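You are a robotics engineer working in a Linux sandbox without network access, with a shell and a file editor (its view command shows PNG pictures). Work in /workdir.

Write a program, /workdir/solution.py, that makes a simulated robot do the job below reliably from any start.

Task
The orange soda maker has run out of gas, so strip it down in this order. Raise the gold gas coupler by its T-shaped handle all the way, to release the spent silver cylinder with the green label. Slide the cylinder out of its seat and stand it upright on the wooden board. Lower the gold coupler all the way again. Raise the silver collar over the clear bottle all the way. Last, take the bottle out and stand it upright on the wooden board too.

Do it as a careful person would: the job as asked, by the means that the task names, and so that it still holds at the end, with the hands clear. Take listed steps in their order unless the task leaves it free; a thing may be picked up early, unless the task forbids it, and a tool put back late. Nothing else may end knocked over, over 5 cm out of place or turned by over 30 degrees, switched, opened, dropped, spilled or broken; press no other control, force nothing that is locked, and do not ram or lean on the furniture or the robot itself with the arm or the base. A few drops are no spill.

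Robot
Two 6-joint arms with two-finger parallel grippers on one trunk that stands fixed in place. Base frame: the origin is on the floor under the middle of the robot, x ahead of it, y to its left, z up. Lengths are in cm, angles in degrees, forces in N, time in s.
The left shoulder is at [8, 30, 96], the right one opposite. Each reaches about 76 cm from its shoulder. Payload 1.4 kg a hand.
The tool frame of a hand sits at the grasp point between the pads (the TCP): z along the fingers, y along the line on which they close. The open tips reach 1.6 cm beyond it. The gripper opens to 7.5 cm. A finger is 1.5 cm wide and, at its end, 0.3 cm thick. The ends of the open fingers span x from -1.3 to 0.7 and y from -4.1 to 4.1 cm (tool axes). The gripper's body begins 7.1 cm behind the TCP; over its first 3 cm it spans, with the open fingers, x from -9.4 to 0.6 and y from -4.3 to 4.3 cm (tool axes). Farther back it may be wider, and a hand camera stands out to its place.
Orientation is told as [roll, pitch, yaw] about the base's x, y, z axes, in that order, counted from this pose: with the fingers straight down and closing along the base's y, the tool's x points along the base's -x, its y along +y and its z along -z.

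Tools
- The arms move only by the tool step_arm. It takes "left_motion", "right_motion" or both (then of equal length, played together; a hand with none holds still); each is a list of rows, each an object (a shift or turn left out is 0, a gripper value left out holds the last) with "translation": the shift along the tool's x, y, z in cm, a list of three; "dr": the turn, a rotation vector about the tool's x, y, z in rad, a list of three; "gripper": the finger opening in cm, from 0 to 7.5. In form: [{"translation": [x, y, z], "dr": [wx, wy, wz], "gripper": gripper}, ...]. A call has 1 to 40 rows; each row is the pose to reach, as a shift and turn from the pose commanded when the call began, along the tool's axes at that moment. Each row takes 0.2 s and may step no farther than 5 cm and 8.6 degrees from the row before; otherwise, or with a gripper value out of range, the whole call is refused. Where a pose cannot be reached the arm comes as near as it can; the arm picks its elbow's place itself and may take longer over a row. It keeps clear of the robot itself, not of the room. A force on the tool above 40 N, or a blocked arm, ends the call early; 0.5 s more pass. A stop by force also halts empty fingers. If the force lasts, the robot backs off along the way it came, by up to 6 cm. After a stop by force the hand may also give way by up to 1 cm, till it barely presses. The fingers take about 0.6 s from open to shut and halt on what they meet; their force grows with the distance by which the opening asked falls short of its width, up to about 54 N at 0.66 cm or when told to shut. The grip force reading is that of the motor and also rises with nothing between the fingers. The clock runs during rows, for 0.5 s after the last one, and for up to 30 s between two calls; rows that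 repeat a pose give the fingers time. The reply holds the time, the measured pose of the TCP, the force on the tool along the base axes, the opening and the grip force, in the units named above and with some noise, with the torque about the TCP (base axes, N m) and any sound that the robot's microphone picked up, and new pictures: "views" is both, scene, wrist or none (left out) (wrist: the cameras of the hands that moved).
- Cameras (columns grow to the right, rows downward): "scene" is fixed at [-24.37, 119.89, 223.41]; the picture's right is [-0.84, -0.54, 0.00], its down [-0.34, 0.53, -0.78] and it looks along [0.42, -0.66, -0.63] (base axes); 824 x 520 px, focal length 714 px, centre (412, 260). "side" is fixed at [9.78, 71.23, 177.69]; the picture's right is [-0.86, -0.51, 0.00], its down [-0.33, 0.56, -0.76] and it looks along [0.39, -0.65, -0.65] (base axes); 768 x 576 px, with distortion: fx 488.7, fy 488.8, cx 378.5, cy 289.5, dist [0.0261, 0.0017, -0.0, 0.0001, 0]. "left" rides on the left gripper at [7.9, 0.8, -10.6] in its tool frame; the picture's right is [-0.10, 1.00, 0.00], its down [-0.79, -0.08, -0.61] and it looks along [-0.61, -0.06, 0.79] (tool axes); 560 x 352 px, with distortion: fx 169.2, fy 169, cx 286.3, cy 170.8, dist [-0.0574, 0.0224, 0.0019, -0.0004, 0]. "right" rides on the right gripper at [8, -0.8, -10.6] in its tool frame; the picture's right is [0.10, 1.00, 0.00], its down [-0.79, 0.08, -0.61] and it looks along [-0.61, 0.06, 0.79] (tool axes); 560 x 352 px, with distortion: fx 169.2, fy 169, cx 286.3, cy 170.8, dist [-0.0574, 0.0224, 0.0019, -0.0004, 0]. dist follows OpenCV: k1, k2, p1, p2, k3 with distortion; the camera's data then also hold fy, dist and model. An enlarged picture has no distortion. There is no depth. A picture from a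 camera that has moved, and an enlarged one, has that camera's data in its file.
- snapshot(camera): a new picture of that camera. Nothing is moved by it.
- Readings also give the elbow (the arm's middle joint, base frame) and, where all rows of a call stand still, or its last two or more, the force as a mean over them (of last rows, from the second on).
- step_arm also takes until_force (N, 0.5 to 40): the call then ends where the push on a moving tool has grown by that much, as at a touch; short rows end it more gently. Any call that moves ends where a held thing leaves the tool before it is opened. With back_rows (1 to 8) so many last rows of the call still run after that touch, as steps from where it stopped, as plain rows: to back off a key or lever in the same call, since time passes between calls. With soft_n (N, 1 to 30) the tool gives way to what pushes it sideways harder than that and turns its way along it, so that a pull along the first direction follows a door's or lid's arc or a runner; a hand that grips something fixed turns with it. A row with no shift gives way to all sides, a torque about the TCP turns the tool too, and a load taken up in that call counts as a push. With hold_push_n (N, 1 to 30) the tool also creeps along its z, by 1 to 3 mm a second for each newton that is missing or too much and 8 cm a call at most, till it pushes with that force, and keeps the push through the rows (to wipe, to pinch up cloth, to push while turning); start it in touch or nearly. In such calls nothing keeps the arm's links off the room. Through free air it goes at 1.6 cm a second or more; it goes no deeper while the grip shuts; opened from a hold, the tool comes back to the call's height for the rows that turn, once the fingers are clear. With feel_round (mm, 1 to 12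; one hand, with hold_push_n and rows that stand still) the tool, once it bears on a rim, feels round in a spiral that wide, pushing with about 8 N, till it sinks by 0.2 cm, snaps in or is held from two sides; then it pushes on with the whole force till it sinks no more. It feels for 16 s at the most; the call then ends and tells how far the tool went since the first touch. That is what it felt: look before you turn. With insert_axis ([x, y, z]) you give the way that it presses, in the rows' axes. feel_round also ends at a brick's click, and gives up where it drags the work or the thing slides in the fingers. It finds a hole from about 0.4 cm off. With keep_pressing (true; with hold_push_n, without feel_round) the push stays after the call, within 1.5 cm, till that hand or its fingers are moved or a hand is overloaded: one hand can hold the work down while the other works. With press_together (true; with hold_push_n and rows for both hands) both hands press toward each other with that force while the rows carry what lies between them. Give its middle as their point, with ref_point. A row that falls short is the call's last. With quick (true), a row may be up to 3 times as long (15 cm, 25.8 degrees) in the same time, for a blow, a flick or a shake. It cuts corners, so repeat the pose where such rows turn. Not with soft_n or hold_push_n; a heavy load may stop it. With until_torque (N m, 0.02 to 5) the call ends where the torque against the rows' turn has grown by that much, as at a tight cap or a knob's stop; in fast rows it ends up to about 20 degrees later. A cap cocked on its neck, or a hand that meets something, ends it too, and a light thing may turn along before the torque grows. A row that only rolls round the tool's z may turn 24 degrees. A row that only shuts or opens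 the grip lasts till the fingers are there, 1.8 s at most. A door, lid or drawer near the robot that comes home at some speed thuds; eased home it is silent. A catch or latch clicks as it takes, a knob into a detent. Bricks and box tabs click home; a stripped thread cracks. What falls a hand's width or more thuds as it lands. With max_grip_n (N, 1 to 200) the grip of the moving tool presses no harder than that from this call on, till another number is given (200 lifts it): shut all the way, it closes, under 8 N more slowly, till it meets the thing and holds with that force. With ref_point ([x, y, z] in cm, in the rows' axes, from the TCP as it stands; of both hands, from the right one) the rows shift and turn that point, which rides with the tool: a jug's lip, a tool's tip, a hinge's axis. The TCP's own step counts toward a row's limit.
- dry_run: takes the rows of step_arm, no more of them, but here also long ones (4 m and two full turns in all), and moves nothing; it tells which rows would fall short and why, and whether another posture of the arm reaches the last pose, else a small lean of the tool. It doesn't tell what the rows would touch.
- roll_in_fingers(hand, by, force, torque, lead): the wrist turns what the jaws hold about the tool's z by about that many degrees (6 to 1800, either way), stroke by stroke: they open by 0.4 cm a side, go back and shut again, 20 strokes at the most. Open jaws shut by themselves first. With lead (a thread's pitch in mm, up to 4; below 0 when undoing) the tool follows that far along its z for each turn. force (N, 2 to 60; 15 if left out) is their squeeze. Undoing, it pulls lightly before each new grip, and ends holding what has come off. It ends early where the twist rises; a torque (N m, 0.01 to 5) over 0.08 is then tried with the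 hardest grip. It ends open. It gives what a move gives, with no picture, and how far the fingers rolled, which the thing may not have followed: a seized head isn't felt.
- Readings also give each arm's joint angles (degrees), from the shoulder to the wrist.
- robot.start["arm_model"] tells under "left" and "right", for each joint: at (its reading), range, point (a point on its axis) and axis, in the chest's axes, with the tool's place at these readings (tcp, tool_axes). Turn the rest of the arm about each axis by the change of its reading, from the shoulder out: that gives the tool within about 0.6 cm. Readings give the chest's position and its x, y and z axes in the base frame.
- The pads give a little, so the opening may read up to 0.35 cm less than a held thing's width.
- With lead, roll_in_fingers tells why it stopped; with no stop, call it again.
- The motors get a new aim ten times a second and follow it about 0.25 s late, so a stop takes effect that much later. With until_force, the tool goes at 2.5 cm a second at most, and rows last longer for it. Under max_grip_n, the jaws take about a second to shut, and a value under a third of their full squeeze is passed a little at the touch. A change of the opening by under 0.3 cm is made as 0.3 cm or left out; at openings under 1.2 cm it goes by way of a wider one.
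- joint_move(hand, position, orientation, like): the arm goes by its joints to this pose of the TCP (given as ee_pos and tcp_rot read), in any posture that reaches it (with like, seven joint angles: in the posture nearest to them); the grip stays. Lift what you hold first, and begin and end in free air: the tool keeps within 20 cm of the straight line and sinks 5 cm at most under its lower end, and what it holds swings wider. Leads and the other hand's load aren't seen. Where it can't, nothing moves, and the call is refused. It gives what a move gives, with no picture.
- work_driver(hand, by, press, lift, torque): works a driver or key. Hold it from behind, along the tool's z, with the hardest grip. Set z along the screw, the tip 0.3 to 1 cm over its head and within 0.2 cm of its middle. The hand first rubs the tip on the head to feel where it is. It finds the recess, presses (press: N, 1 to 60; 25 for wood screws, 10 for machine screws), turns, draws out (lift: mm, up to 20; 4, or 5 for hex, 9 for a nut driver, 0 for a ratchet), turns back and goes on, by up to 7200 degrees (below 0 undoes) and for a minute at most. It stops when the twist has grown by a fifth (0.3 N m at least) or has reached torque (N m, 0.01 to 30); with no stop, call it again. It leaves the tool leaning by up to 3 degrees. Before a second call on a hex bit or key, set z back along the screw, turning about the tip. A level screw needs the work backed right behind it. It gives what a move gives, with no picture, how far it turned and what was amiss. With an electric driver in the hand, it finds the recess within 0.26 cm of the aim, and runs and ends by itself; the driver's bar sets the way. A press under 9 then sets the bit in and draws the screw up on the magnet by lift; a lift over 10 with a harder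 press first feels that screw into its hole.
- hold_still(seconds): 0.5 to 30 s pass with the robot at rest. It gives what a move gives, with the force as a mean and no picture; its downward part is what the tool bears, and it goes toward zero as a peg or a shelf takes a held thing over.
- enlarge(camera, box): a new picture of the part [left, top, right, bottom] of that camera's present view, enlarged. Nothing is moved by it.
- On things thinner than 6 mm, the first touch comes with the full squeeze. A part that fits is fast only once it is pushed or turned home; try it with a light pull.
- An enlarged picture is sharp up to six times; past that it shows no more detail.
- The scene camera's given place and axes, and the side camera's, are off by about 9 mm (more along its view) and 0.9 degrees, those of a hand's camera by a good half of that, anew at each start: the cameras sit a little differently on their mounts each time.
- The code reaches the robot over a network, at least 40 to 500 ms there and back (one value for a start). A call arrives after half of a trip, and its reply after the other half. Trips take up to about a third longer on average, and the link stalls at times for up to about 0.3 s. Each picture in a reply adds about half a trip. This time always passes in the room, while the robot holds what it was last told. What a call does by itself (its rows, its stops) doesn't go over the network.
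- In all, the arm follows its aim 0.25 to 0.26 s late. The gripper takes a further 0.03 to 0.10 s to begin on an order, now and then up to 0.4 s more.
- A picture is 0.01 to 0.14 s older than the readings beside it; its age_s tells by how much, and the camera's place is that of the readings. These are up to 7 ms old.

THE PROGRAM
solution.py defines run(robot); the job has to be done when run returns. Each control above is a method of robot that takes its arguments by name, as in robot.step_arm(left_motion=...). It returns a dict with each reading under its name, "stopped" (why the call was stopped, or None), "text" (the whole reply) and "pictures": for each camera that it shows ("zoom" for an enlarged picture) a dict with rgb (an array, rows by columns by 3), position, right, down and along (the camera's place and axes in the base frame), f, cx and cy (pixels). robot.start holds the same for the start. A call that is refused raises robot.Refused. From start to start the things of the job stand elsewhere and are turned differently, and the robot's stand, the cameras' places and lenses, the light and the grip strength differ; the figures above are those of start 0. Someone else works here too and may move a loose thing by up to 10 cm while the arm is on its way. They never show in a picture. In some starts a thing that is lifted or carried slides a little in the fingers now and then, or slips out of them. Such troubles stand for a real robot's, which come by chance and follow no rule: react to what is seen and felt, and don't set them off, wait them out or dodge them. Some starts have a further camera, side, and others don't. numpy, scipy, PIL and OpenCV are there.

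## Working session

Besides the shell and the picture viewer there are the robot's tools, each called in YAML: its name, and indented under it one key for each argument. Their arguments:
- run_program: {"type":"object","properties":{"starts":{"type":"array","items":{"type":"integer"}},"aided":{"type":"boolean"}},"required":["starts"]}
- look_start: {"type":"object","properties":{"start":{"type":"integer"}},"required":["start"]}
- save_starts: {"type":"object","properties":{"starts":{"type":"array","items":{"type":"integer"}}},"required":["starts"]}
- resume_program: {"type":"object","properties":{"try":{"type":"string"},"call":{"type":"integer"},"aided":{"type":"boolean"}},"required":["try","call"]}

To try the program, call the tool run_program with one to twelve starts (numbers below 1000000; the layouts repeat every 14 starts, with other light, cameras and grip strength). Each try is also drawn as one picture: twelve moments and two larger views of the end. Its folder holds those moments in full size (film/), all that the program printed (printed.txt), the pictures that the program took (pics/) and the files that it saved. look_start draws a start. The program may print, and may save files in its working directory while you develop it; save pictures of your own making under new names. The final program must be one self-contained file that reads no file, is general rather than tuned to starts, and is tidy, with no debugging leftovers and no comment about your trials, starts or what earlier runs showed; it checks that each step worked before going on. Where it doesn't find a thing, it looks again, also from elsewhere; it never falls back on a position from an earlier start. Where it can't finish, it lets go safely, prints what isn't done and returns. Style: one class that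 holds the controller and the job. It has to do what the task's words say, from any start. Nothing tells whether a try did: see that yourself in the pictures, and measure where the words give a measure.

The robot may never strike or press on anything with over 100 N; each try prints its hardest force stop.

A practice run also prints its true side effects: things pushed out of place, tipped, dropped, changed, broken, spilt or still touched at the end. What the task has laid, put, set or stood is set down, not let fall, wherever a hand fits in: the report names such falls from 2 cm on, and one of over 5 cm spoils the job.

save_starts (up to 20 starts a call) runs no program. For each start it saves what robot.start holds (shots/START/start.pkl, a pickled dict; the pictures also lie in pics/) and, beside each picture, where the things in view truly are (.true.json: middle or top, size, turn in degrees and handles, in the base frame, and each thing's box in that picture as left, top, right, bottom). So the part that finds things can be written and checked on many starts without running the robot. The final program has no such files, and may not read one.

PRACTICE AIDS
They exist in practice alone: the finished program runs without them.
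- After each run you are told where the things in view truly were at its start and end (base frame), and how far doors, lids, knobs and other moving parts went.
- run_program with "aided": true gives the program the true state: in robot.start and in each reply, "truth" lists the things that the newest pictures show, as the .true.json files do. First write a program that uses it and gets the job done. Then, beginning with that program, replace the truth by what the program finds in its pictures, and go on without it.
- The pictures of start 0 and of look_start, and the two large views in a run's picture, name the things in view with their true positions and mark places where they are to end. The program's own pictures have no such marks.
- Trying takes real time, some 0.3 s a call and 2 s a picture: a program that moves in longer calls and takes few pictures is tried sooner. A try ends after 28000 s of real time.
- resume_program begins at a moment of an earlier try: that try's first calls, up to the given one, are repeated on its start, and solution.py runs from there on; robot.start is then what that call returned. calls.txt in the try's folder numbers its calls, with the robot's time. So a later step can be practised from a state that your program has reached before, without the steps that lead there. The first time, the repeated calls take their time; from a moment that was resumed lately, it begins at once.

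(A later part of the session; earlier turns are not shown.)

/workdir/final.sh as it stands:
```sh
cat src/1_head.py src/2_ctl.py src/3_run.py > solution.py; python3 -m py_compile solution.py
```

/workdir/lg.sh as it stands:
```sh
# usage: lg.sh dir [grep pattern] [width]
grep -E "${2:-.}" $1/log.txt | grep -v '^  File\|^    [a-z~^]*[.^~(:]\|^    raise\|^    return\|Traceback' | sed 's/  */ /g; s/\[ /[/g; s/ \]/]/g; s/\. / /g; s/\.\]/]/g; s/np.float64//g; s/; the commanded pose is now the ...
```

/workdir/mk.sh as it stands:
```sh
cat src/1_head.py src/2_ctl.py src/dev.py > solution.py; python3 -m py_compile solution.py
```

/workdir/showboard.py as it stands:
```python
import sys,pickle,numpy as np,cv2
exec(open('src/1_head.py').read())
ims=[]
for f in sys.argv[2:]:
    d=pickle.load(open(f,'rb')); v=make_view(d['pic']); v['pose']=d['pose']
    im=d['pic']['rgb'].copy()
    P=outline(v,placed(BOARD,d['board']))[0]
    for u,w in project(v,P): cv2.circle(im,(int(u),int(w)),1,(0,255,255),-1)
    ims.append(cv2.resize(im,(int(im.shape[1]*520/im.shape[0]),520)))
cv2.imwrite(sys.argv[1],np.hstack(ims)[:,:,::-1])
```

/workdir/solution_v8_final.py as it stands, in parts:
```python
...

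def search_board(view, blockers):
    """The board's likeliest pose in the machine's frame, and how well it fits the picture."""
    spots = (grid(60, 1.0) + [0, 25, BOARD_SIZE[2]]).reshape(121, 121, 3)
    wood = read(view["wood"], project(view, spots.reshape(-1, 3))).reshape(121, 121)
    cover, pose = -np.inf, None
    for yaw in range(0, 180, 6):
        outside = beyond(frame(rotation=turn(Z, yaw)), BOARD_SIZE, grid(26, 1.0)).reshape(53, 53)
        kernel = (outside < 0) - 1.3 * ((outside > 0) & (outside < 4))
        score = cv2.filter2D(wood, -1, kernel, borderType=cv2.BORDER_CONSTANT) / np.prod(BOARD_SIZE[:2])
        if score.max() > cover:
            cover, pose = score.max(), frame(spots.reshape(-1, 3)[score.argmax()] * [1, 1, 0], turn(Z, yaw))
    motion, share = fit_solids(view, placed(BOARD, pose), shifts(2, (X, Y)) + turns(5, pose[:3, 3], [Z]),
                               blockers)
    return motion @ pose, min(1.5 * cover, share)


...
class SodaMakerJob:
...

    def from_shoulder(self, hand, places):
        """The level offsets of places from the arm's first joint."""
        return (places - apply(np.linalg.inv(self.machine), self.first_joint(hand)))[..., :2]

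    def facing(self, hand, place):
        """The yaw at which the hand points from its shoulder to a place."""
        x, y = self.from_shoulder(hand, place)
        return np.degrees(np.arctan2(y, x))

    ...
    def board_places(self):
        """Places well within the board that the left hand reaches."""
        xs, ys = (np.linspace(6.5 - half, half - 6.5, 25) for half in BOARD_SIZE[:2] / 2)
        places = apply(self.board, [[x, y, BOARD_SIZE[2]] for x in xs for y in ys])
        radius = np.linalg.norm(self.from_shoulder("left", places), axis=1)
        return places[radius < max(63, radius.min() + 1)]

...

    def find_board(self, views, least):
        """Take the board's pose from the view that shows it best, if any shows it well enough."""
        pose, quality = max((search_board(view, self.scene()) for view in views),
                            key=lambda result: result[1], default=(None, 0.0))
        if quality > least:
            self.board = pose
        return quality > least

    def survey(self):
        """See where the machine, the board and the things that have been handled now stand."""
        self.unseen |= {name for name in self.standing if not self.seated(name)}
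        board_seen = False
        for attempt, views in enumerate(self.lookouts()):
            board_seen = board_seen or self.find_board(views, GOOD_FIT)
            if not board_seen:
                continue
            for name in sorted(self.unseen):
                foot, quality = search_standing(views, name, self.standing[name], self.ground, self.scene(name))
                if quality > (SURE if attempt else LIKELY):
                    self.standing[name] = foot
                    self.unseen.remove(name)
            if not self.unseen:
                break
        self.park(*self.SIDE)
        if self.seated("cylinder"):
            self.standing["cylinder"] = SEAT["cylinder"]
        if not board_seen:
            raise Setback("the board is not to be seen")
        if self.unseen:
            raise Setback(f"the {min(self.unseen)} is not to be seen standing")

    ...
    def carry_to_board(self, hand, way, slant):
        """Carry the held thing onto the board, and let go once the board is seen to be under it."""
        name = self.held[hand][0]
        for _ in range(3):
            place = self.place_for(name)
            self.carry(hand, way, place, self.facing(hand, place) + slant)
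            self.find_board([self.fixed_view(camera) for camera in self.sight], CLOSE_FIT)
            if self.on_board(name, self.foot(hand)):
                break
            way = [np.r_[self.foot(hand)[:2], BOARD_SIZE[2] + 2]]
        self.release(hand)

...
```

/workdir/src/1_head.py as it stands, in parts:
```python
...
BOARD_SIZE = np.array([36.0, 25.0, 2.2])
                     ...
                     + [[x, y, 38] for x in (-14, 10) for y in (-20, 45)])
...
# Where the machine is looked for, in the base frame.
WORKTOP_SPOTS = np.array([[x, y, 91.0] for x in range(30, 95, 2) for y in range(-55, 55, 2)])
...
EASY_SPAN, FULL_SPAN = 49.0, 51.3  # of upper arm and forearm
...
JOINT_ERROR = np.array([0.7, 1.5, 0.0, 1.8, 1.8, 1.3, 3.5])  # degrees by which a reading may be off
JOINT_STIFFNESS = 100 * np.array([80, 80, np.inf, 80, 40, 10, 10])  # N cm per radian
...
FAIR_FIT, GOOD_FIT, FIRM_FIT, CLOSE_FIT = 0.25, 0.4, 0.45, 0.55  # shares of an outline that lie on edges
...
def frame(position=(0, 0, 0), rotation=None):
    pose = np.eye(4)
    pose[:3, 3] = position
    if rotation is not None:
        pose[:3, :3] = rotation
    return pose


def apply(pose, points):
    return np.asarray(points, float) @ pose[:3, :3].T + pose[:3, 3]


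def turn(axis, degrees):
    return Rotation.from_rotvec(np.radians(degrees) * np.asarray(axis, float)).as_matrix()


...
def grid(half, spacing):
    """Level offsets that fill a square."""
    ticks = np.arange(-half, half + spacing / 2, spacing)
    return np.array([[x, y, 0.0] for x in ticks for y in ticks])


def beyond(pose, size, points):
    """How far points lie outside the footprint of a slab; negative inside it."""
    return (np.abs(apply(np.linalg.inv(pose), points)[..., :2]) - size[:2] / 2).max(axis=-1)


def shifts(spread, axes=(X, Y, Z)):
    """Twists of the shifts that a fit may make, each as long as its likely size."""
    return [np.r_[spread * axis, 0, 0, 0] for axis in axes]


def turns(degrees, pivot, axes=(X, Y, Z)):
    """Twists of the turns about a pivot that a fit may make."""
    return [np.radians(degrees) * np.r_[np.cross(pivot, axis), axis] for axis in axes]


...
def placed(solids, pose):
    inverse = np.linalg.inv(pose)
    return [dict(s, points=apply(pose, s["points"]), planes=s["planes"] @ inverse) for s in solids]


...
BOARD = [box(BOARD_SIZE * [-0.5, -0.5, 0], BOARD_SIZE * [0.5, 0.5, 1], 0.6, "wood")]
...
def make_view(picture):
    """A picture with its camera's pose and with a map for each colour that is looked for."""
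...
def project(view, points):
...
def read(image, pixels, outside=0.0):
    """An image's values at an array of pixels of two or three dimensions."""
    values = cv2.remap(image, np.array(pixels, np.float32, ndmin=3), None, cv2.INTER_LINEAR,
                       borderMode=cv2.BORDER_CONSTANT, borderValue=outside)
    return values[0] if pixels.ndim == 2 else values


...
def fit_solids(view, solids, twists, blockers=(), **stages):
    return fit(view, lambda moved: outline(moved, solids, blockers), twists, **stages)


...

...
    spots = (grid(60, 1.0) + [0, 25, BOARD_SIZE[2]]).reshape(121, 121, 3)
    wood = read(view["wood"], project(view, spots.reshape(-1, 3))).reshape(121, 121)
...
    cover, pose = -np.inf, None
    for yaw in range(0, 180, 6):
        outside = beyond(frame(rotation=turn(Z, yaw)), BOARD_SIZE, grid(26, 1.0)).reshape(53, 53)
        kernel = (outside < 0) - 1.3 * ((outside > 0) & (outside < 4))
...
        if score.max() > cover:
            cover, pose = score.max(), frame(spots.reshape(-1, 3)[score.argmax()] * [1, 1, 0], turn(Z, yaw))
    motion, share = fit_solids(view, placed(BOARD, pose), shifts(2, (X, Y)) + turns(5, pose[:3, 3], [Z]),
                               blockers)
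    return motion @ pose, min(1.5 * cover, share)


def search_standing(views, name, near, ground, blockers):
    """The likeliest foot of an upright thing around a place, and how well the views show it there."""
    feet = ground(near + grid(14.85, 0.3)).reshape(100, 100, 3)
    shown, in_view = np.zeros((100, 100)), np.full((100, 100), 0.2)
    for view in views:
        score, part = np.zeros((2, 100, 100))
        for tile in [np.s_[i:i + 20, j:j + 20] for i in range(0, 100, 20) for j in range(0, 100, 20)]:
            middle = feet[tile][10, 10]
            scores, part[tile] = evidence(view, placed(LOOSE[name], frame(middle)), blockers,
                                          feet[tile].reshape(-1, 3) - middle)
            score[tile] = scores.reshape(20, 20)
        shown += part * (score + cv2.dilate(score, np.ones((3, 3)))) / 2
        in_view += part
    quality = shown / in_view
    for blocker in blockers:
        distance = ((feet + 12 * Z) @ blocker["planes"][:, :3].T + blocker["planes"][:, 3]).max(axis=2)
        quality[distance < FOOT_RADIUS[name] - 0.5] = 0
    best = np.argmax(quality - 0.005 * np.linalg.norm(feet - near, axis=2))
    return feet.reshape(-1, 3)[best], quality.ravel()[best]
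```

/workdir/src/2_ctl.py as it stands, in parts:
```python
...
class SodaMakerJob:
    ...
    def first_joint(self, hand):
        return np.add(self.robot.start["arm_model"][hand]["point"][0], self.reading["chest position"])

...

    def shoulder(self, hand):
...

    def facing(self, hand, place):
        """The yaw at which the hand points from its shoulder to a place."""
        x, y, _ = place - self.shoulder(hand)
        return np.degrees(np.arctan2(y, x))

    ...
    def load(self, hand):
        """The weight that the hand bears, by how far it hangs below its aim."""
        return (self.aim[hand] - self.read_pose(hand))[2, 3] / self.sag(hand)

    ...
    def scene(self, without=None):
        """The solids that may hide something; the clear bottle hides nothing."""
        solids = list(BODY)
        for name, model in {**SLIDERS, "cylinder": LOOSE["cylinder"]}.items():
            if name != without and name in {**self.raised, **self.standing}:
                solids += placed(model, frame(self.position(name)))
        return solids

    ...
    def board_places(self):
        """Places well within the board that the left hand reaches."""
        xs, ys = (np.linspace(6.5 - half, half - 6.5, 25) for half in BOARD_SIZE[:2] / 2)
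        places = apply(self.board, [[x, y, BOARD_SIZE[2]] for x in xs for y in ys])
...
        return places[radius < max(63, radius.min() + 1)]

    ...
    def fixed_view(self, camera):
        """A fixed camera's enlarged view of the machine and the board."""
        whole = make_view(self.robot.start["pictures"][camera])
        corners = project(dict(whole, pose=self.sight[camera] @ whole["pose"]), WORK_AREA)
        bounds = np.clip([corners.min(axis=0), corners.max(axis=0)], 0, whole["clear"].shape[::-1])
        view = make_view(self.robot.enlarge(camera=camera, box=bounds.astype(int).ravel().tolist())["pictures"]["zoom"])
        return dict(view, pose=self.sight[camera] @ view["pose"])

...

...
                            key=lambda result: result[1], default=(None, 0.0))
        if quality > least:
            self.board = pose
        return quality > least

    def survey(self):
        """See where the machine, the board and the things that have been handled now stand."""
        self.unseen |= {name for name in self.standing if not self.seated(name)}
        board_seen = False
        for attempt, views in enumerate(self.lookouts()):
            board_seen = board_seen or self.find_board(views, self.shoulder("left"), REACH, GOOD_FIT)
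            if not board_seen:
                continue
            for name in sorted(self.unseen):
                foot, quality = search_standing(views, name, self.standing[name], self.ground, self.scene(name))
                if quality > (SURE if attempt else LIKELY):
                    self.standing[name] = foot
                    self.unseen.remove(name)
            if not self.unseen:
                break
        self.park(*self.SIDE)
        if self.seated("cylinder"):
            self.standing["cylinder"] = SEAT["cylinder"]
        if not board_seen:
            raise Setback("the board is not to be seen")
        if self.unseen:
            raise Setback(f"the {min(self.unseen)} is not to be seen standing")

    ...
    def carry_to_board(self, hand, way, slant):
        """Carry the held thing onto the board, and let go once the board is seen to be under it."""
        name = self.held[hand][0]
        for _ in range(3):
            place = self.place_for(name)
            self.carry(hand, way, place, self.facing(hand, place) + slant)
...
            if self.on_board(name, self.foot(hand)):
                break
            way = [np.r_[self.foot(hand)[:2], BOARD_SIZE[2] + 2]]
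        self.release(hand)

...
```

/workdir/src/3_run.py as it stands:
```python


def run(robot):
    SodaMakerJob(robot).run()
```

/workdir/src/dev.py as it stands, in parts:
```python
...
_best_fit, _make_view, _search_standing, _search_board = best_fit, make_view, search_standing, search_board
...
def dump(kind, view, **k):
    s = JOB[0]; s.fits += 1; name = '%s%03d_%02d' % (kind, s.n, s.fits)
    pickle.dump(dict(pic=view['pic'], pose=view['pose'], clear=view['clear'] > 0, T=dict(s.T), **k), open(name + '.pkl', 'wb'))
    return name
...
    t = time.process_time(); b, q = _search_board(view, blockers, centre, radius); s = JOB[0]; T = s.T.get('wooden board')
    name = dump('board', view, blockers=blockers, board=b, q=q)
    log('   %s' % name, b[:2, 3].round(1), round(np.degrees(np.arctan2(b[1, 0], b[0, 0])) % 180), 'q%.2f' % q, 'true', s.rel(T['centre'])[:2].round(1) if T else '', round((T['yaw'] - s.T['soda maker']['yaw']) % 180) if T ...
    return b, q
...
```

resume_program:
  try: "047_start106"
  call: 172
  aided: true

```text
start 106: the program ran to its end; ended at 394 s after 0 calls; force stops 0; side effects: soda maker is still touched; soda collar is still touched; picture: runs/050_start106/film.png
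truly, at the start (base frame, cm): gas coupler middle [60.7, -22.5, 121.3], slid to -0.0 (shut 0.0, open 5.2); gas cylinder middle [63.0, -22.5, 106.2], turned 180.0 degrees; wooden board middle [60.6, 20.7, 92.1], turned -90.0 degrees; soda maker collar middle [63.0, -6.6, 116.6], slid to 4.5 (shut 0.0, open 4.5); soda bottle middle [63.0, -7.8, 103.8], turned 180.0 degrees; milk jug middle [65.3, 47.1, 96.0], turned -80.0 degrees; dish cloth middle [58.2, -58.2, 91.1], its own corners [[48.8, -48.4, 91.1], [48.3, -67.1, 91.1], [67.1, -67.7, 91.1], [67.6, -49.1, 91.1]], 100% lying open; cutlery drawer middle [70.7, 18.0, 77.1], slid to 0.0 (shut 0.0, open 41.0); soda maker middle [63.0, -14.0, 109.5], turned 180.0 degrees; candle drawer middle [70.4, -47.0, 76.9], slid to 0.0 (shut 0.0, open 41.0); ice drawer middle [73.0, -48.0, 95.5], slid to 0.0 (shut 0.0, open 14.0); ice button middle [67.5, -42.0, 113.0], slid to -0.0 (shut 0.0, open 0.2); wrapping drawer middle [70.7, 18.0, 61.2], slid to 0.0 (shut 0.0, open 41.0)
truly, at the end (base frame, cm): gas coupler middle [61.7, -21.6, 121.5], slid to -0.0 (shut 0.0, open 5.2); gas cylinder middle [66.5, 23.8, 106.8], turned -170.0 degrees; wooden board middle [60.6, 20.7, 92.1], turned -90.0 degrees; soda maker collar middle [65.4, -5.9, 120.2], slid to 1.38 (shut 0.0, open 4.5); soda bottle middle [64.9, -6.7, 104.3], turned 175.0 degrees; soda maker middle [64.6, -13.1, 109.9], turned 175.0 degrees; fizz button middle [65.4, -8.5, 128.7], slid to -0.0 (shut 0.0, open 0.2); old filter cartridge middle [83.0, -13.0, 116.9], turned -90.0 degrees; water filter middle [83.5, -13.0, 106.0], turned -90.0 degrees; ice button middle [67.5, -42.0, 113.0], slid to -0.0 (shut 0.0, open 0.2); new filter cartridge middle [89.0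, -0.5, 96.7], turned -90.0 degrees; water jug middle [90.6, 6.2, 98.5], turned -70.0 degrees; ice drawer middle [73.0, -48.0, 95.5], slid to 0.0 (shut 0.0, open 14.0); ice maker middle [84.0, -48.0, 104.5], turned -90.0 degrees; cutlery drawer middle [70.7, 18.0, 77.1], slid to 0.0 (shut 0.0, open 41.0); candle drawer middle [70.4, -47.0, 76.9], slid to 0.0 (shut 0.0, open 41.0)
truly, parts that move: gas coupler slides from 0 (shut) to 52 (open) mm: -0 at the start, -0 to -0 on the way, -0 at the end; soda maker collar slides from 0 (shut) to 45 (open) mm: 45 at the start, 13.8 to 45 on the way, 13.8 at the end; cutlery drawer slides from 0 (shut) to 410 (open) mm: 0 at the start, 0 to 0 on the way, 0 at the end; candle drawer slides from 0 (shut) to 410 (open) mm: 0 at the start, 0 to 0 on the way, 0 at the end; ice drawer slides from 0 (shut) to 140 (open) mm: 0 at the start, 0 to 0 on the way, 0 at the end; ice button slides from 0 (shut) to 2 (open) mm: -0 at the start, -0 to -0 on the way, -0 at the end; wrapping drawer slides from 0 (shut) to 410 (open) mm: 0 at the start, 0 to 0 on the way, 0 at the end; fizz button slides from 0 (shut) to 2 (open) mm: -0 at the start, -0 to -0 on the way, -0 at the end
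time: 393.9 | left_ee_pos: [65.65, -0.04, 119.61] | left_tcp_rot: [83.6, 0.8, -153.1] | left_ft_force: [-20.2, 6.6, -11.4] | left_grip_width: 1.28 | left_finger_force: 57.6 | left_joint angles: [19.7, 42.0, 0.0, 45.9, 10.9, 47.0, -96.8] | right_ee_pos: [61.5, -14.58, 103.21] | right_tcp_rot: [157.2, -84.0, -161.0] | right_ft_force: [-3.0, 1.2, 4.5] | right_grip_width: 5.28 | right_finger_force: 58.9 | right_joint angles: [23.0, 26.6, 0.0, 112.0, -54.8, 116.8, -0.5] | left joints allow a turn about the tool's z of: [20.0, -30.0] | right joints allow a turn about the tool's z of: [110.0, -110.0] | stops so far: 17 | stopped in row 11 (left hand): the arm was blocked; the commanded pose is now the measured one
```

```bash
cd /workdir && python3 - <<'E'
p='src/1_head.py'; s=open(p).read()
old=s[s.index('def search_board('):s.index('def search_standing(')]
new='''def search_board(view, blockers, centre, radius):
    """The board's likeliest pose within a radius of a place, and how well it fits the picture."""
    spots = (grid(60, 1.0) + [0, 25, BOARD_SIZE[2]]).reshape(121, 121, 3)
    wood = read(view["wood"], project(view, spots.reshape(-1, 3))).reshape(121, 121)
    possible = np.linalg.norm((spots - centre)[..., :2], axis=2) < radius
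    cover, pose = -np.inf, None
    for yaw in range(0, 180, 6):
        outside = beyond(frame(rotation=turn(Z, yaw)), BOARD_SIZE, grid(26, 1.0)).reshape(53, 53)
        kernel = (outside < 0) - 1.3 * ((outside > 0) & (outside < 4))
        score = possible * cv2.filter2D(wood, -1, kernel, borderType=cv2.BORDER_CONSTANT) / np.prod(BOARD_SIZE[:2])
        if score.max() > cover:
            cover, pose = score.max(), frame(spots.reshape(-1, 3)[score.argmax()] * [1, 1, 0], turn(Z, yaw))
    motion, share = fit_solids(view, placed(BOARD, pose), shifts(2, (X, Y)) + turns(5, pose[:3, 3], [Z]),
                               blockers)
    return motion @ pose, min(1.5 * cover, share)


'''
s=s.replace(old,new)
old='''JOINT_ERROR = np.array('''
s=s.replace(old,'''REACH = 76.0
'''+old,1)
old='''# Where the machine is looked for, in the base frame.'''
s=s.replace(old,'''MOST_SHIFT = 13.0  # by which a loose thing may be found moved
'''+old,1)
open(p,'w').write(s)

p='src/2_ctl.py'; s=open(p).read()
def rep(a,b):
    global s
    assert s.count(a)==1,a
    s=s.replace(a,b)
rep('''    def from_shoulder(self, hand, places):
        """The level offsets of places from the arm's first joint."""
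        return (places - apply(np.linalg.inv(self.machine), self.first_joint(hand)))[..., :2]
''','''    def shoulder(self, hand):
        """The place of the arm's first joint in the machine's frame."""
        return apply(np.linalg.inv(self.machine), self.first_joint(hand))
''')
rep('''        x, y = self.from_shoulder(hand, place)
''','''        x, y, _ = place - self.shoulder(hand)
''')
rep('''        radius = np.linalg.norm(self.from_shoulder("left", places), axis=1)
''','''        radius = np.linalg.norm((places - self.shoulder("left"))[:, :2], axis=1)
''')
rep('''    def find_board(self, views, least):
        """Take the board's pose from the view that shows it best, if any shows it well enough."""
        pose, quality = max((search_board(view, self.scene()) for view in views),
''','''    def find_board(self, views, centre, radius, least):
        """Take the board's pose from the view that shows it best around a place, if any shows it well enough."""
        pose, quality = max((search_board(view, self.scene(), centre, radius) for view in views),
''')
rep('''self.find_board(views, GOOD_FIT)''','''self.find_board(views, self.shoulder("left"), REACH, GOOD_FIT)''')
rep('''            self.find_board([self.fixed_view(camera) for camera in self.sight], CLOSE_FIT)
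''','''            views = [self.fixed_view(camera) for camera in self.sight]
            self.find_board(views, self.board[:3, 3], MOST_SHIFT, CLOSE_FIT)
''')
open(p,'w').write(s)

p='src/dev.py'; s=open(p).read()
rep('def search_board(view, blockers):','def search_board(view, blockers, centre, radius):')
rep('_search_board(view, blockers);','_search_board(view, blockers, centre, radius);')
open(p,'w').write(s)
E
grep -n from_shoulder src/2_ctl.py; sh final.sh; awk 'length>120{print FNR": "length}' solution.py; ls -d runs/* | wc -l; for r in 03 04; do ls runs/${r}*/board*.pkl 2>/dev/null | wc -l; done; df -h /workdir | tail -1
python3 - <<'E'
import pickle
d=pickle.load(open('/workdir/runs/048_start148/board097_34.pkl','rb')); print(d.keys()); print(d['T']['wooden board'], d['T']['soda maker'])
E
```

```text
156
629
434
/dev/vda        252G   16G   66G  20% /
dict_keys(['pic', 'pose', 'clear', 'T', 'blockers', 'board', 'q'])
{'name': 'wooden board', 'centre': [60.6, 20.7, 92.1], 'size': [36.0, 25.0, 2.2], 'yaw': -90.0, 'tilt': 0, 'foot_top_z': [91.0, 93.2]} {'name': 'soda maker', 'centre': [63.1, -14.6, 109.5], 'size': [14.0, 25.0, 37.0], 'yaw': 174.0, 'tilt': 0, 'foot_top_z': [91.0, 128.0]}
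```

```bash
cd /workdir && cat > boardtest.py <<'E'
import sys,pickle,glob,re,numpy as np,cv2
cv2.setNumThreads(1)
exec(open('src/1_head.py').read())
files=sorted(glob.glob('runs/0[34]*/board*.pkl'))[int(sys.argv[1])::2]
rng=np.random.default_rng(1); res=[]
for f in files:
    d=pickle.load(open(f,'rb')); T=d['T']
    if 'wooden board' not in T or 'soda maker' not in T: continue
    v=make_view(d['pic']); v['pose']=d['pose']; v['clear']=d['clear'].astype(np.float32)
    m=T['soda maker']; rel=lambda p: turn(Z,180-m['yaw'])@(np.array(p,float)-m['centre']+18.5*Z)
    true=rel(T['wooden board']['centre']); ty=(T['wooden board']['yaw']-m['yaw'])%180
    def err(b): return np.linalg.norm(b[:2,3]-true[:2]), abs((np.degrees(np.arctan2(b[1,0],b[0,0]))-ty+90)%180-90)
    a=rng.uniform(0,6.28); 
    b1,q1=search_board(v,d['blockers'],rel([6,30,96]),REACH)
    b2,q2=search_board(v,d['blockers'],true+10*np.array([np.cos(a),np.sin(a),0]),MOST_SHIFT)
    res.append((f,d['q'],*err(d['board']),q1,*err(b1),q2,*err(b2)))
pickle.dump(res,open('bt%s.pkl'%sys.argv[1],'wb'))
E
(OMP_NUM_THREADS=1 python3 boardtest.py 0 & OMP_NUM_THREADS=1 python3 boardtest.py 1; wait) 2>&1 | tail -5
python3 - <<'E'
import pickle,numpy as np
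R=pickle.load(open('/workdir/bt0.pkl','rb'))+pickle.load(open('/workdir/bt1.pkl','rb'))
A=np.array([r[1:] for r in R]); print(len(R))
for k,name in enumerate(['old','reach','near']):
    q,e,a=A[:,3*k:3*k+3].T; bad=(e>2.5)|(a>6)
    print(name,'good q>.4',((q>.4)&~bad).sum(),'good q>.55',((q>.55)&~bad).sum(),'bad',bad.sum(),'bad q>.3',(bad&(q>.3)).sum(),'bad q>.4',(bad&(q>.4)).sum(),'bad q>.55',(bad&(q>.55)).sum())
    for i in np.argsort(-q*bad)[:6]: print('   ',R[i][0][5:],np.round(A[i,3*k:3*k+3],2))
E
```

```text
1063
old good q>.4 888 good q>.55 563 bad 171 bad q>.3 151 bad q>.4 126 bad q>.55 61
    038_start0/board107_26.pkl [0.86 2.83 0.8 ]
    036_start4/board008_03.pkl [0.85 2.65 0.41]
    036_start4/board132_51.pkl [ 0.81 10.83  1.48]
    036_start0/board068_68.pkl [0.8  2.69 0.39]
    038_start0/board243_70.pkl [0.77 2.6  1.03]
    038_start1/board146_58.pkl [0.77 6.87 2.73]
reach good q>.4 905 good q>.55 572 bad 153 bad q>.3 128 bad q>.4 107 bad q>.55 49
    038_start0/board107_26.pkl [0.86 2.83 0.8 ]
    036_start4/board008_03.pkl [0.85 2.65 0.41]
    036_start4/board132_51.pkl [ 0.81 10.83  1.48]
    036_start0/board068_68.pkl [0.8  2.69 0.39]
    038_start0/board243_70.pkl [0.77 2.6  1.03]
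    038_start1/board146_58.pkl [0.77 6.87 2.73]
near good q>.4 906 good q>.55 572 bad 145 bad q>.3 110 bad q>.4 89 bad q>.55 37
    038_start0/board107_26.pkl [0.86 2.83 0.8 ]
    036_start4/board008_03.pkl [0.85 2.65 0.41]
    036_start4/board132_51.pkl [ 0.82 10.8   1.44]
    036_start0/board068_68.pkl [0.8  2.69 0.39]
    038_start0/board243_70.pkl [0.77 2.6  1.03]
    038_start1/board146_58.pkl [0.77 6.87 2.73]
```

```bash
cd /workdir && python3 - <<'E'
import pickle,numpy as np
R=sorted(pickle.load(open('/workdir/bt0.pkl','rb'))+pickle.load(open('/workdir/bt1.pkl','rb')))
for r in R:
    q,e,a=r[4:7]
    if q>.4 and (e>4 or a>6):
        d=pickle.load(open(r[0],'rb'))
        print(r[0][5:-4],'q%.2f e%.1f a%.0f'%(q,e,a),'| near q%.2f e%.1f'%r[7:9],'cam',d['pose'][:3,3].round().astype(int), 'true',d['T']['wooden board']['centre'][:2])
E
```

```text
034_start53/board093_28 q0.60 e19.5 a33 | near q0.10 e16.5 cam [-15  80  96] true [64.9, 28.8]
034_start53/board114_37 q0.61 e19.5 a33 | near q0.60 e19.5 cam [-15  80  96] true [64.9, 28.8]
034_start53/board137_46 q0.60 e19.5 a33 | near q0.24 e17.3 cam [-15  80  96] true [64.9, 28.8]
034_start53/board160_55 q0.62 e19.5 a33 | near q0.38 e14.4 cam [-15  80  96] true [64.9, 28.8]
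034_start53/board183_64 q0.60 e19.4 a33 | near q0.24 e17.3 cam [-15  80  96] true [64.9, 28.8]
034_start53/board207_73 q0.62 e19.5 a33 | near q0.60 e19.5 cam [-15  80  96] true [64.9, 28.8]
034_start53/board247_89 q0.62 e19.5 a33 | near q0.62 e19.5 cam [-15  80  96] true [64.9, 28.8]
034_start53/board268_98 q0.60 e19.5 a33 | near q0.42 e26.4 cam [-15  80  96] true [64.9, 28.8]
034_start53/board291_107 q0.61 e19.5 a33 | near q0.20 e12.7 cam [-15  80  96] true [64.9, 28.8]
034_start53/board315_116 q0.62 e19.5 a33 | near q0.11 e16.6 cam [-15  80  96] true [64.9, 28.8]
034_start53/board337_125 q0.61 e19.5 a33 | near q0.08 e16.6 cam [-15  80  96] true [64.9, 28.8]
034_start53/board360_134 q0.60 e19.5 a33 | near q0.21 e11.4 cam [-15  80  96] true [64.9, 28.8]
034_start53/board382_143 q0.62 e19.5 a33 | near q0.38 e14.5 cam [-15  80  96] true [64.9, 28.8]
036_start0/board008_11 q0.49 e4.4 a1 | near q0.49 e4.4 cam [-51  45  26] true [61.5, 29.6]
036_start0/board020_23 q0.51 e24.8 a88 | near q0.51 e5.9 cam [-64  59  26] true [61.5, 29.6]
036_start0/board032_35 q0.42 e25.1 a86 | near q0.44 e22.5 cam [-66  58  23] true [61.5, 29.6]
036_start0/board044_47 q0.47 e21.7 a85 | near q0.21 e9.6 cam [-64  54  24] true [61.5, 29.6]
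036_start0/board056_59 q0.46 e33.4 a68 | near q0.52 e23.2 cam [-37  88  23] true [61.5, 29.6]
036_start0/board120_86 q0.45 e21.0 a61 | near q0.25 e9.8 cam [-26  85  28] true [61.5, 29.6]
036_start0/board135_98 q0.52 e21.7 a87 | near q0.56 e4.0 cam [-64  54  25] true [61.5, 29.6]
036_start0/board147_110 q0.51 e22.8 a87 | near q0.56 e5.1 cam [-65  54  25] true [61.5, 29.6]
036_start0/board159_122 q0.52 e21.0 a88 | near q0.55 e4.3 cam [-62  53  28] true [61.5, 29.6]
036_start0/board171_134 q0.50 e23.5 a87 | near q0.28 e8.1 cam [-65  56  25] true [61.5, 29.6]
036_start0/board247_180 q0.53 e25.4 a90 | near q0.63 e6.0 cam [-64  61  27] true [61.5, 29.6]
036_start0/board262_195 q0.47 e23.1 a85 | near q0.41 e4.0 cam [-65  52  31] true [61.5, 29.6]
036_start0/board277_210 q0.67 e24.1 a87 | near q0.49 e3.4 cam [-65  57  29] true [61.5, 29.6]
036_start1/board023_23 q0.52 e18.3 a89 | near q0.52 e18.3 cam [-54  64  29] true [56.6, 26.9]
036_start1/board050_49 q0.55 e15.5 a87 | near q0.46 e14.7 cam [-59  67  27] true [56.6, 26.9]
036_start1/board062_61 q0.52 e31.2 a17 | near q0.30 e21.3 cam [-35  92  25] true [56.6, 26.9]
036_start1/board074_72 q0.50 e26.6 a17 | near q0.51 e26.2 cam [-34  91  26] true [56.6, 26.9]
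036_start1/board086_83 q0.53 e16.8 a86 | near q0.53 e16.8 cam [-61  67  27] true [56.6, 26.9]
036_start1/board098_95 q0.47 e37.1 a9 | near q0.25 e9.8 cam [-72  69  23] true [56.6, 26.9]
036_start1/board110_106 q0.50 e18.7 a3 | near q0.50 e18.7 cam [-57  65  23] true [56.6, 26.9]
036_start1/board122_118 q0.51 e29.1 a17 | near q0.51 e25.8 cam [-34  90  25] true [56.6, 26.9]
036_start1/board134_129 q0.47 e37.0 a7 | near q0.47 e8.5 cam [-71  72  25] true [56.6, 26.9]
036_start1/board146_140 q0.56 e15.8 a87 | near q0.56 e15.8 cam [-60  66  26] true [56.6, 26.9]
036_start1/board158_152 q0.55 e20.0 a88 | near q0.55 e20.0 cam [-57  66  26] true [56.6, 26.9]
036_start1/board170_164 q0.55 e16.8 a89 | near q0.53 e9.1 cam [-53  61  29] true [56.6, 26.9]
036_start1/board186_176 q0.43 e12.6 a1 | near q0.39 e10.3 cam [-52  58  28] true [56.6, 26.9]
036_start1/board198_188 q0.55 e15.3 a85 | near q0.34 e15.6 cam [-63  64  25] true [56.6, 26.9]
036_start4/board098_34 q0.65 e4.6 a2 | near q0.61 e4.1 cam [-50 -39  24] true [67.7, 29.8]
036_start4/board132_51 q0.81 e10.8 a1 | near q0.82 e10.8 cam [-48 -44  26] true [67.7, 29.8]
036_start4/board134_54 q0.53 e6.0 a0 | near q0.53 e6.0 cam [-32 -22  16] true [67.7, 29.8]
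036_start4/board233_88 q0.51 e6.0 a1 | near q0.51 e6.0 cam [-32 -24  16] true [67.7, 29.8]
036_start4/board270_107 q0.54 e5.6 a0 | near q0.54 e5.6 cam [-32 -26  17] true [67.7, 29.8]
036_start4/board285_121 q0.52 e5.5 a1 | near q0.52 e5.5 cam [-31 -25  17] true [67.7, 29.8]
036_start4/board300_135 q0.51 e5.4 a0 | near q0.51 e5.4 cam [-32 -25  17] true [67.7, 29.8]
036_start4/board315_149 q0.54 e5.6 a0 | near q0.54 e5.6 cam [-31 -25  17] true [67.7, 29.8]
036_start4/board330_163 q0.56 e5.5 a0 | near q0.56 e5.5 cam [-32 -25  17] true [67.7, 29.8]
036_start4/board345_177 q0.52 e5.7 a0 | near q0.52 e5.7 cam [-31 -26  17] true [67.7, 29.8]
036_start4/board360_191 q0.55 e5.6 a0 | near q0.55 e5.6 cam [-32 -26  17] true [67.7, 29.8]
036_start4/board375_205 q0.55 e5.4 a0 | near q0.55 e5.4 cam [-31 -26  17] true [67.7, 29.8]
036_start4/board403_230 q0.50 e6.0 a4 | near q0.50 e6.1 cam [-52 -43  28] true [67.7, 29.8]
036_start4/board405_233 q0.57 e5.7 a1 | near q0.57 e5.7 cam [-31 -24  13] true [67.7, 29.8]
038_start0/board086_19 q0.54 e5.7 a5 | near q0.54 e5.7 cam [-45  45  23] true [61.5, 29.6]
038_start0/board149_43 q0.55 e6.3 a6 | near q0.55 e6.3 cam [-44  46  24] true [61.5, 29.6]
038_start0/board206_58 q0.57 e5.1 a3 | near q0.57 e5.1 cam [-46 -35  25] true [61.5, 29.6]
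038_start0/board272_89 q0.50 e5.4 a3 | near q0.50 e5.4 cam [-32 -26  14] true [61.5, 29.6]
038_start1/board122_34 q0.60 e11.7 a85 | near q0.66 e9.5 cam [-40 -30  20] true [56.6, 26.9]
038_start1/board129_40 q0.61 e4.2 a0 | near q0.61 e4.2 cam [-43  51  25] true [56.6, 26.9]
038_start1/board131_43 q0.45 e57.1 a85 | near q0.29 e24.9 cam [-31  23  18] true [56.6, 26.9]
038_start1/board141_52 q0.55 e7.2 a2 | near q0.54 e7.2 cam [-43  56  27] true [56.6, 26.9]
038_start1/board143_55 q0.43 e28.1 a0 | near q0.42 e24.0 cam [-32  18  15] true [56.6, 26.9]
038_start1/board146_58 q0.77 e6.9 a3 | near q0.77 e6.9 cam [-40 -30  22] true [56.6, 26.9]
038_start1/board153_64 q0.46 e5.0 a2 | near q0.46 e5.0 cam [-43  56  23] true [56.6, 26.9]
038_start1/board158_70 q0.59 e4.6 a2 | near q0.59 e4.6 cam [-39 -30  24] true [56.6, 26.9]
038_start1/board160_73 q0.52 e6.9 a1 | near q0.52 e6.9 cam [-32 -26  17] true [56.6, 26.9]
038_start1/board170_82 q0.62 e5.1 a2 | near q0.62 e5.1 cam [-39 -30  24] true [56.6, 26.9]
038_start1/board172_85 q0.43 e16.2 a84 | near q0.43 e16.2 cam [-33 -25  15] true [56.6, 26.9]
038_start1/board182_94 q0.73 e7.6 a3 | near q0.73 e7.6 cam [-40 -30  22] true [56.6, 26.9]
038_start1/board189_100 q0.52 e6.3 a1 | near q0.52 e6.3 cam [-44  55  26] true [56.6, 26.9]
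038_start1/board191_103 q0.40 e56.7 a84 | near q0.09 e4.9 cam [-30  21  18] true [56.6, 26.9]
038_start1/board201_112 q0.45 e6.0 a3 | near q0.51 e7.4 cam [-42  57  24] true [56.6, 26.9]
038_start1/board203_115 q0.42 e57.5 a87 | near q0.12 e4.8 cam [-30  22  20] true [56.6, 26.9]
038_start1/board206_118 q0.58 e11.0 a85 | near q0.58 e11.0 cam [-40 -30  20] true [56.6, 26.9]
038_start1/board213_124 q0.48 e6.9 a5 | near q0.51 e9.2 cam [-40  58  25] true [56.6, 26.9]
038_start1/board225_136 q0.47 e6.7 a4 | near q0.47 e6.7 cam [-42  58  25] true [56.6, 26.9]
038_start1/board232_145 q0.65 e21.9 a86 | near q0.36 e9.2 cam [-31 -26  19] true [56.6, 26.9]
038_start1/board237_148 q0.50 e4.2 a5 | near q0.50 e4.2 cam [-40  57  20] true [56.6, 26.9]
038_start1/board239_151 q0.44 e30.9 a90 | near q0.12 e23.4 cam [-31  20  22] true [56.6, 26.9]
038_start1/board242_154 q0.48 e11.3 a85 | near q0.48 e11.3 cam [-40 -31  18] true [56.6, 26.9]
038_start1/board261_172 q0.56 e5.2 a2 | near q0.56 e5.2 cam [-42  54  25] true [56.6, 26.9]
038_start1/board268_181 q0.42 e9.0 a4 | near q0.42 e9.0 cam [-32 -25  19] true [56.6, 26.9]
```

```bash
cd /workdir && sh lg.sh runs/034_start53 'board[0-9]' 120 | head -12; ls runs/034_start53/board093*; python3 showboard.py fb.png $(ls runs/034_start53/board093*.pkl)
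```

```text
 board005_03 [2.1 32.6] 94 q0.60 true [1.9 32.8] 94 0.2s
 board050_13 [1.3 33.4] 96 q0.56 true [0.9 33.7] 96 0.2s
 board078_22 [0.9 33.3] 97 q0.56 true [0.9 33.7] 96 0.2s
 board093_27 [0.8 33.3] 97 q0.48 true [0.9 33.7] 96 0.1s
 board093_28 [19.2 27.1] 63 q0.61 true [0.9 33.7] 96 0.1s
 board102_31 [1.2 33.5] 96 q0.55 true [0.9 33.7] 96 0.2s
 board114_36 [1.2 33.5] 96 q0.48 true [0.9 33.7] 96 0.2s
 board114_37 [19.2 27.1] 63 q0.61 true [0.9 33.7] 96 0.2s
 board124_40 [1.2 33.5] 96 q0.55 true [0.9 33.7] 96 0.2s
 board137_45 [1.2 33.5] 96 q0.46 true [0.9 33.7] 96 0.2s
 board137_46 [19.2 27.1] 63 q0.60 true [0.9 33.7] 96 0.2s
 board147_49 [1.3 33.5] 96 q0.56 true [0.9 33.7] 96 0.2s
runs/034_start53/board093_27.pkl
runs/034_start53/board093_28.pkl
```

View /workdir/fb.png

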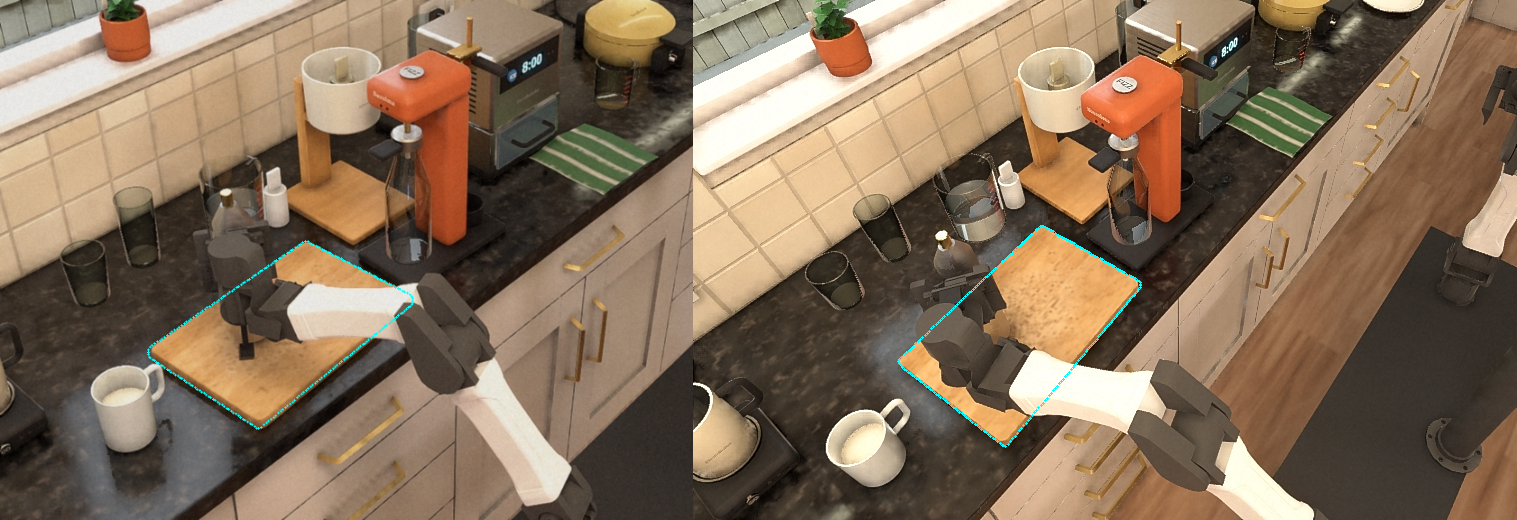

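```bash
cd /workdir && sh mk.sh
```

```text
(no output)
```

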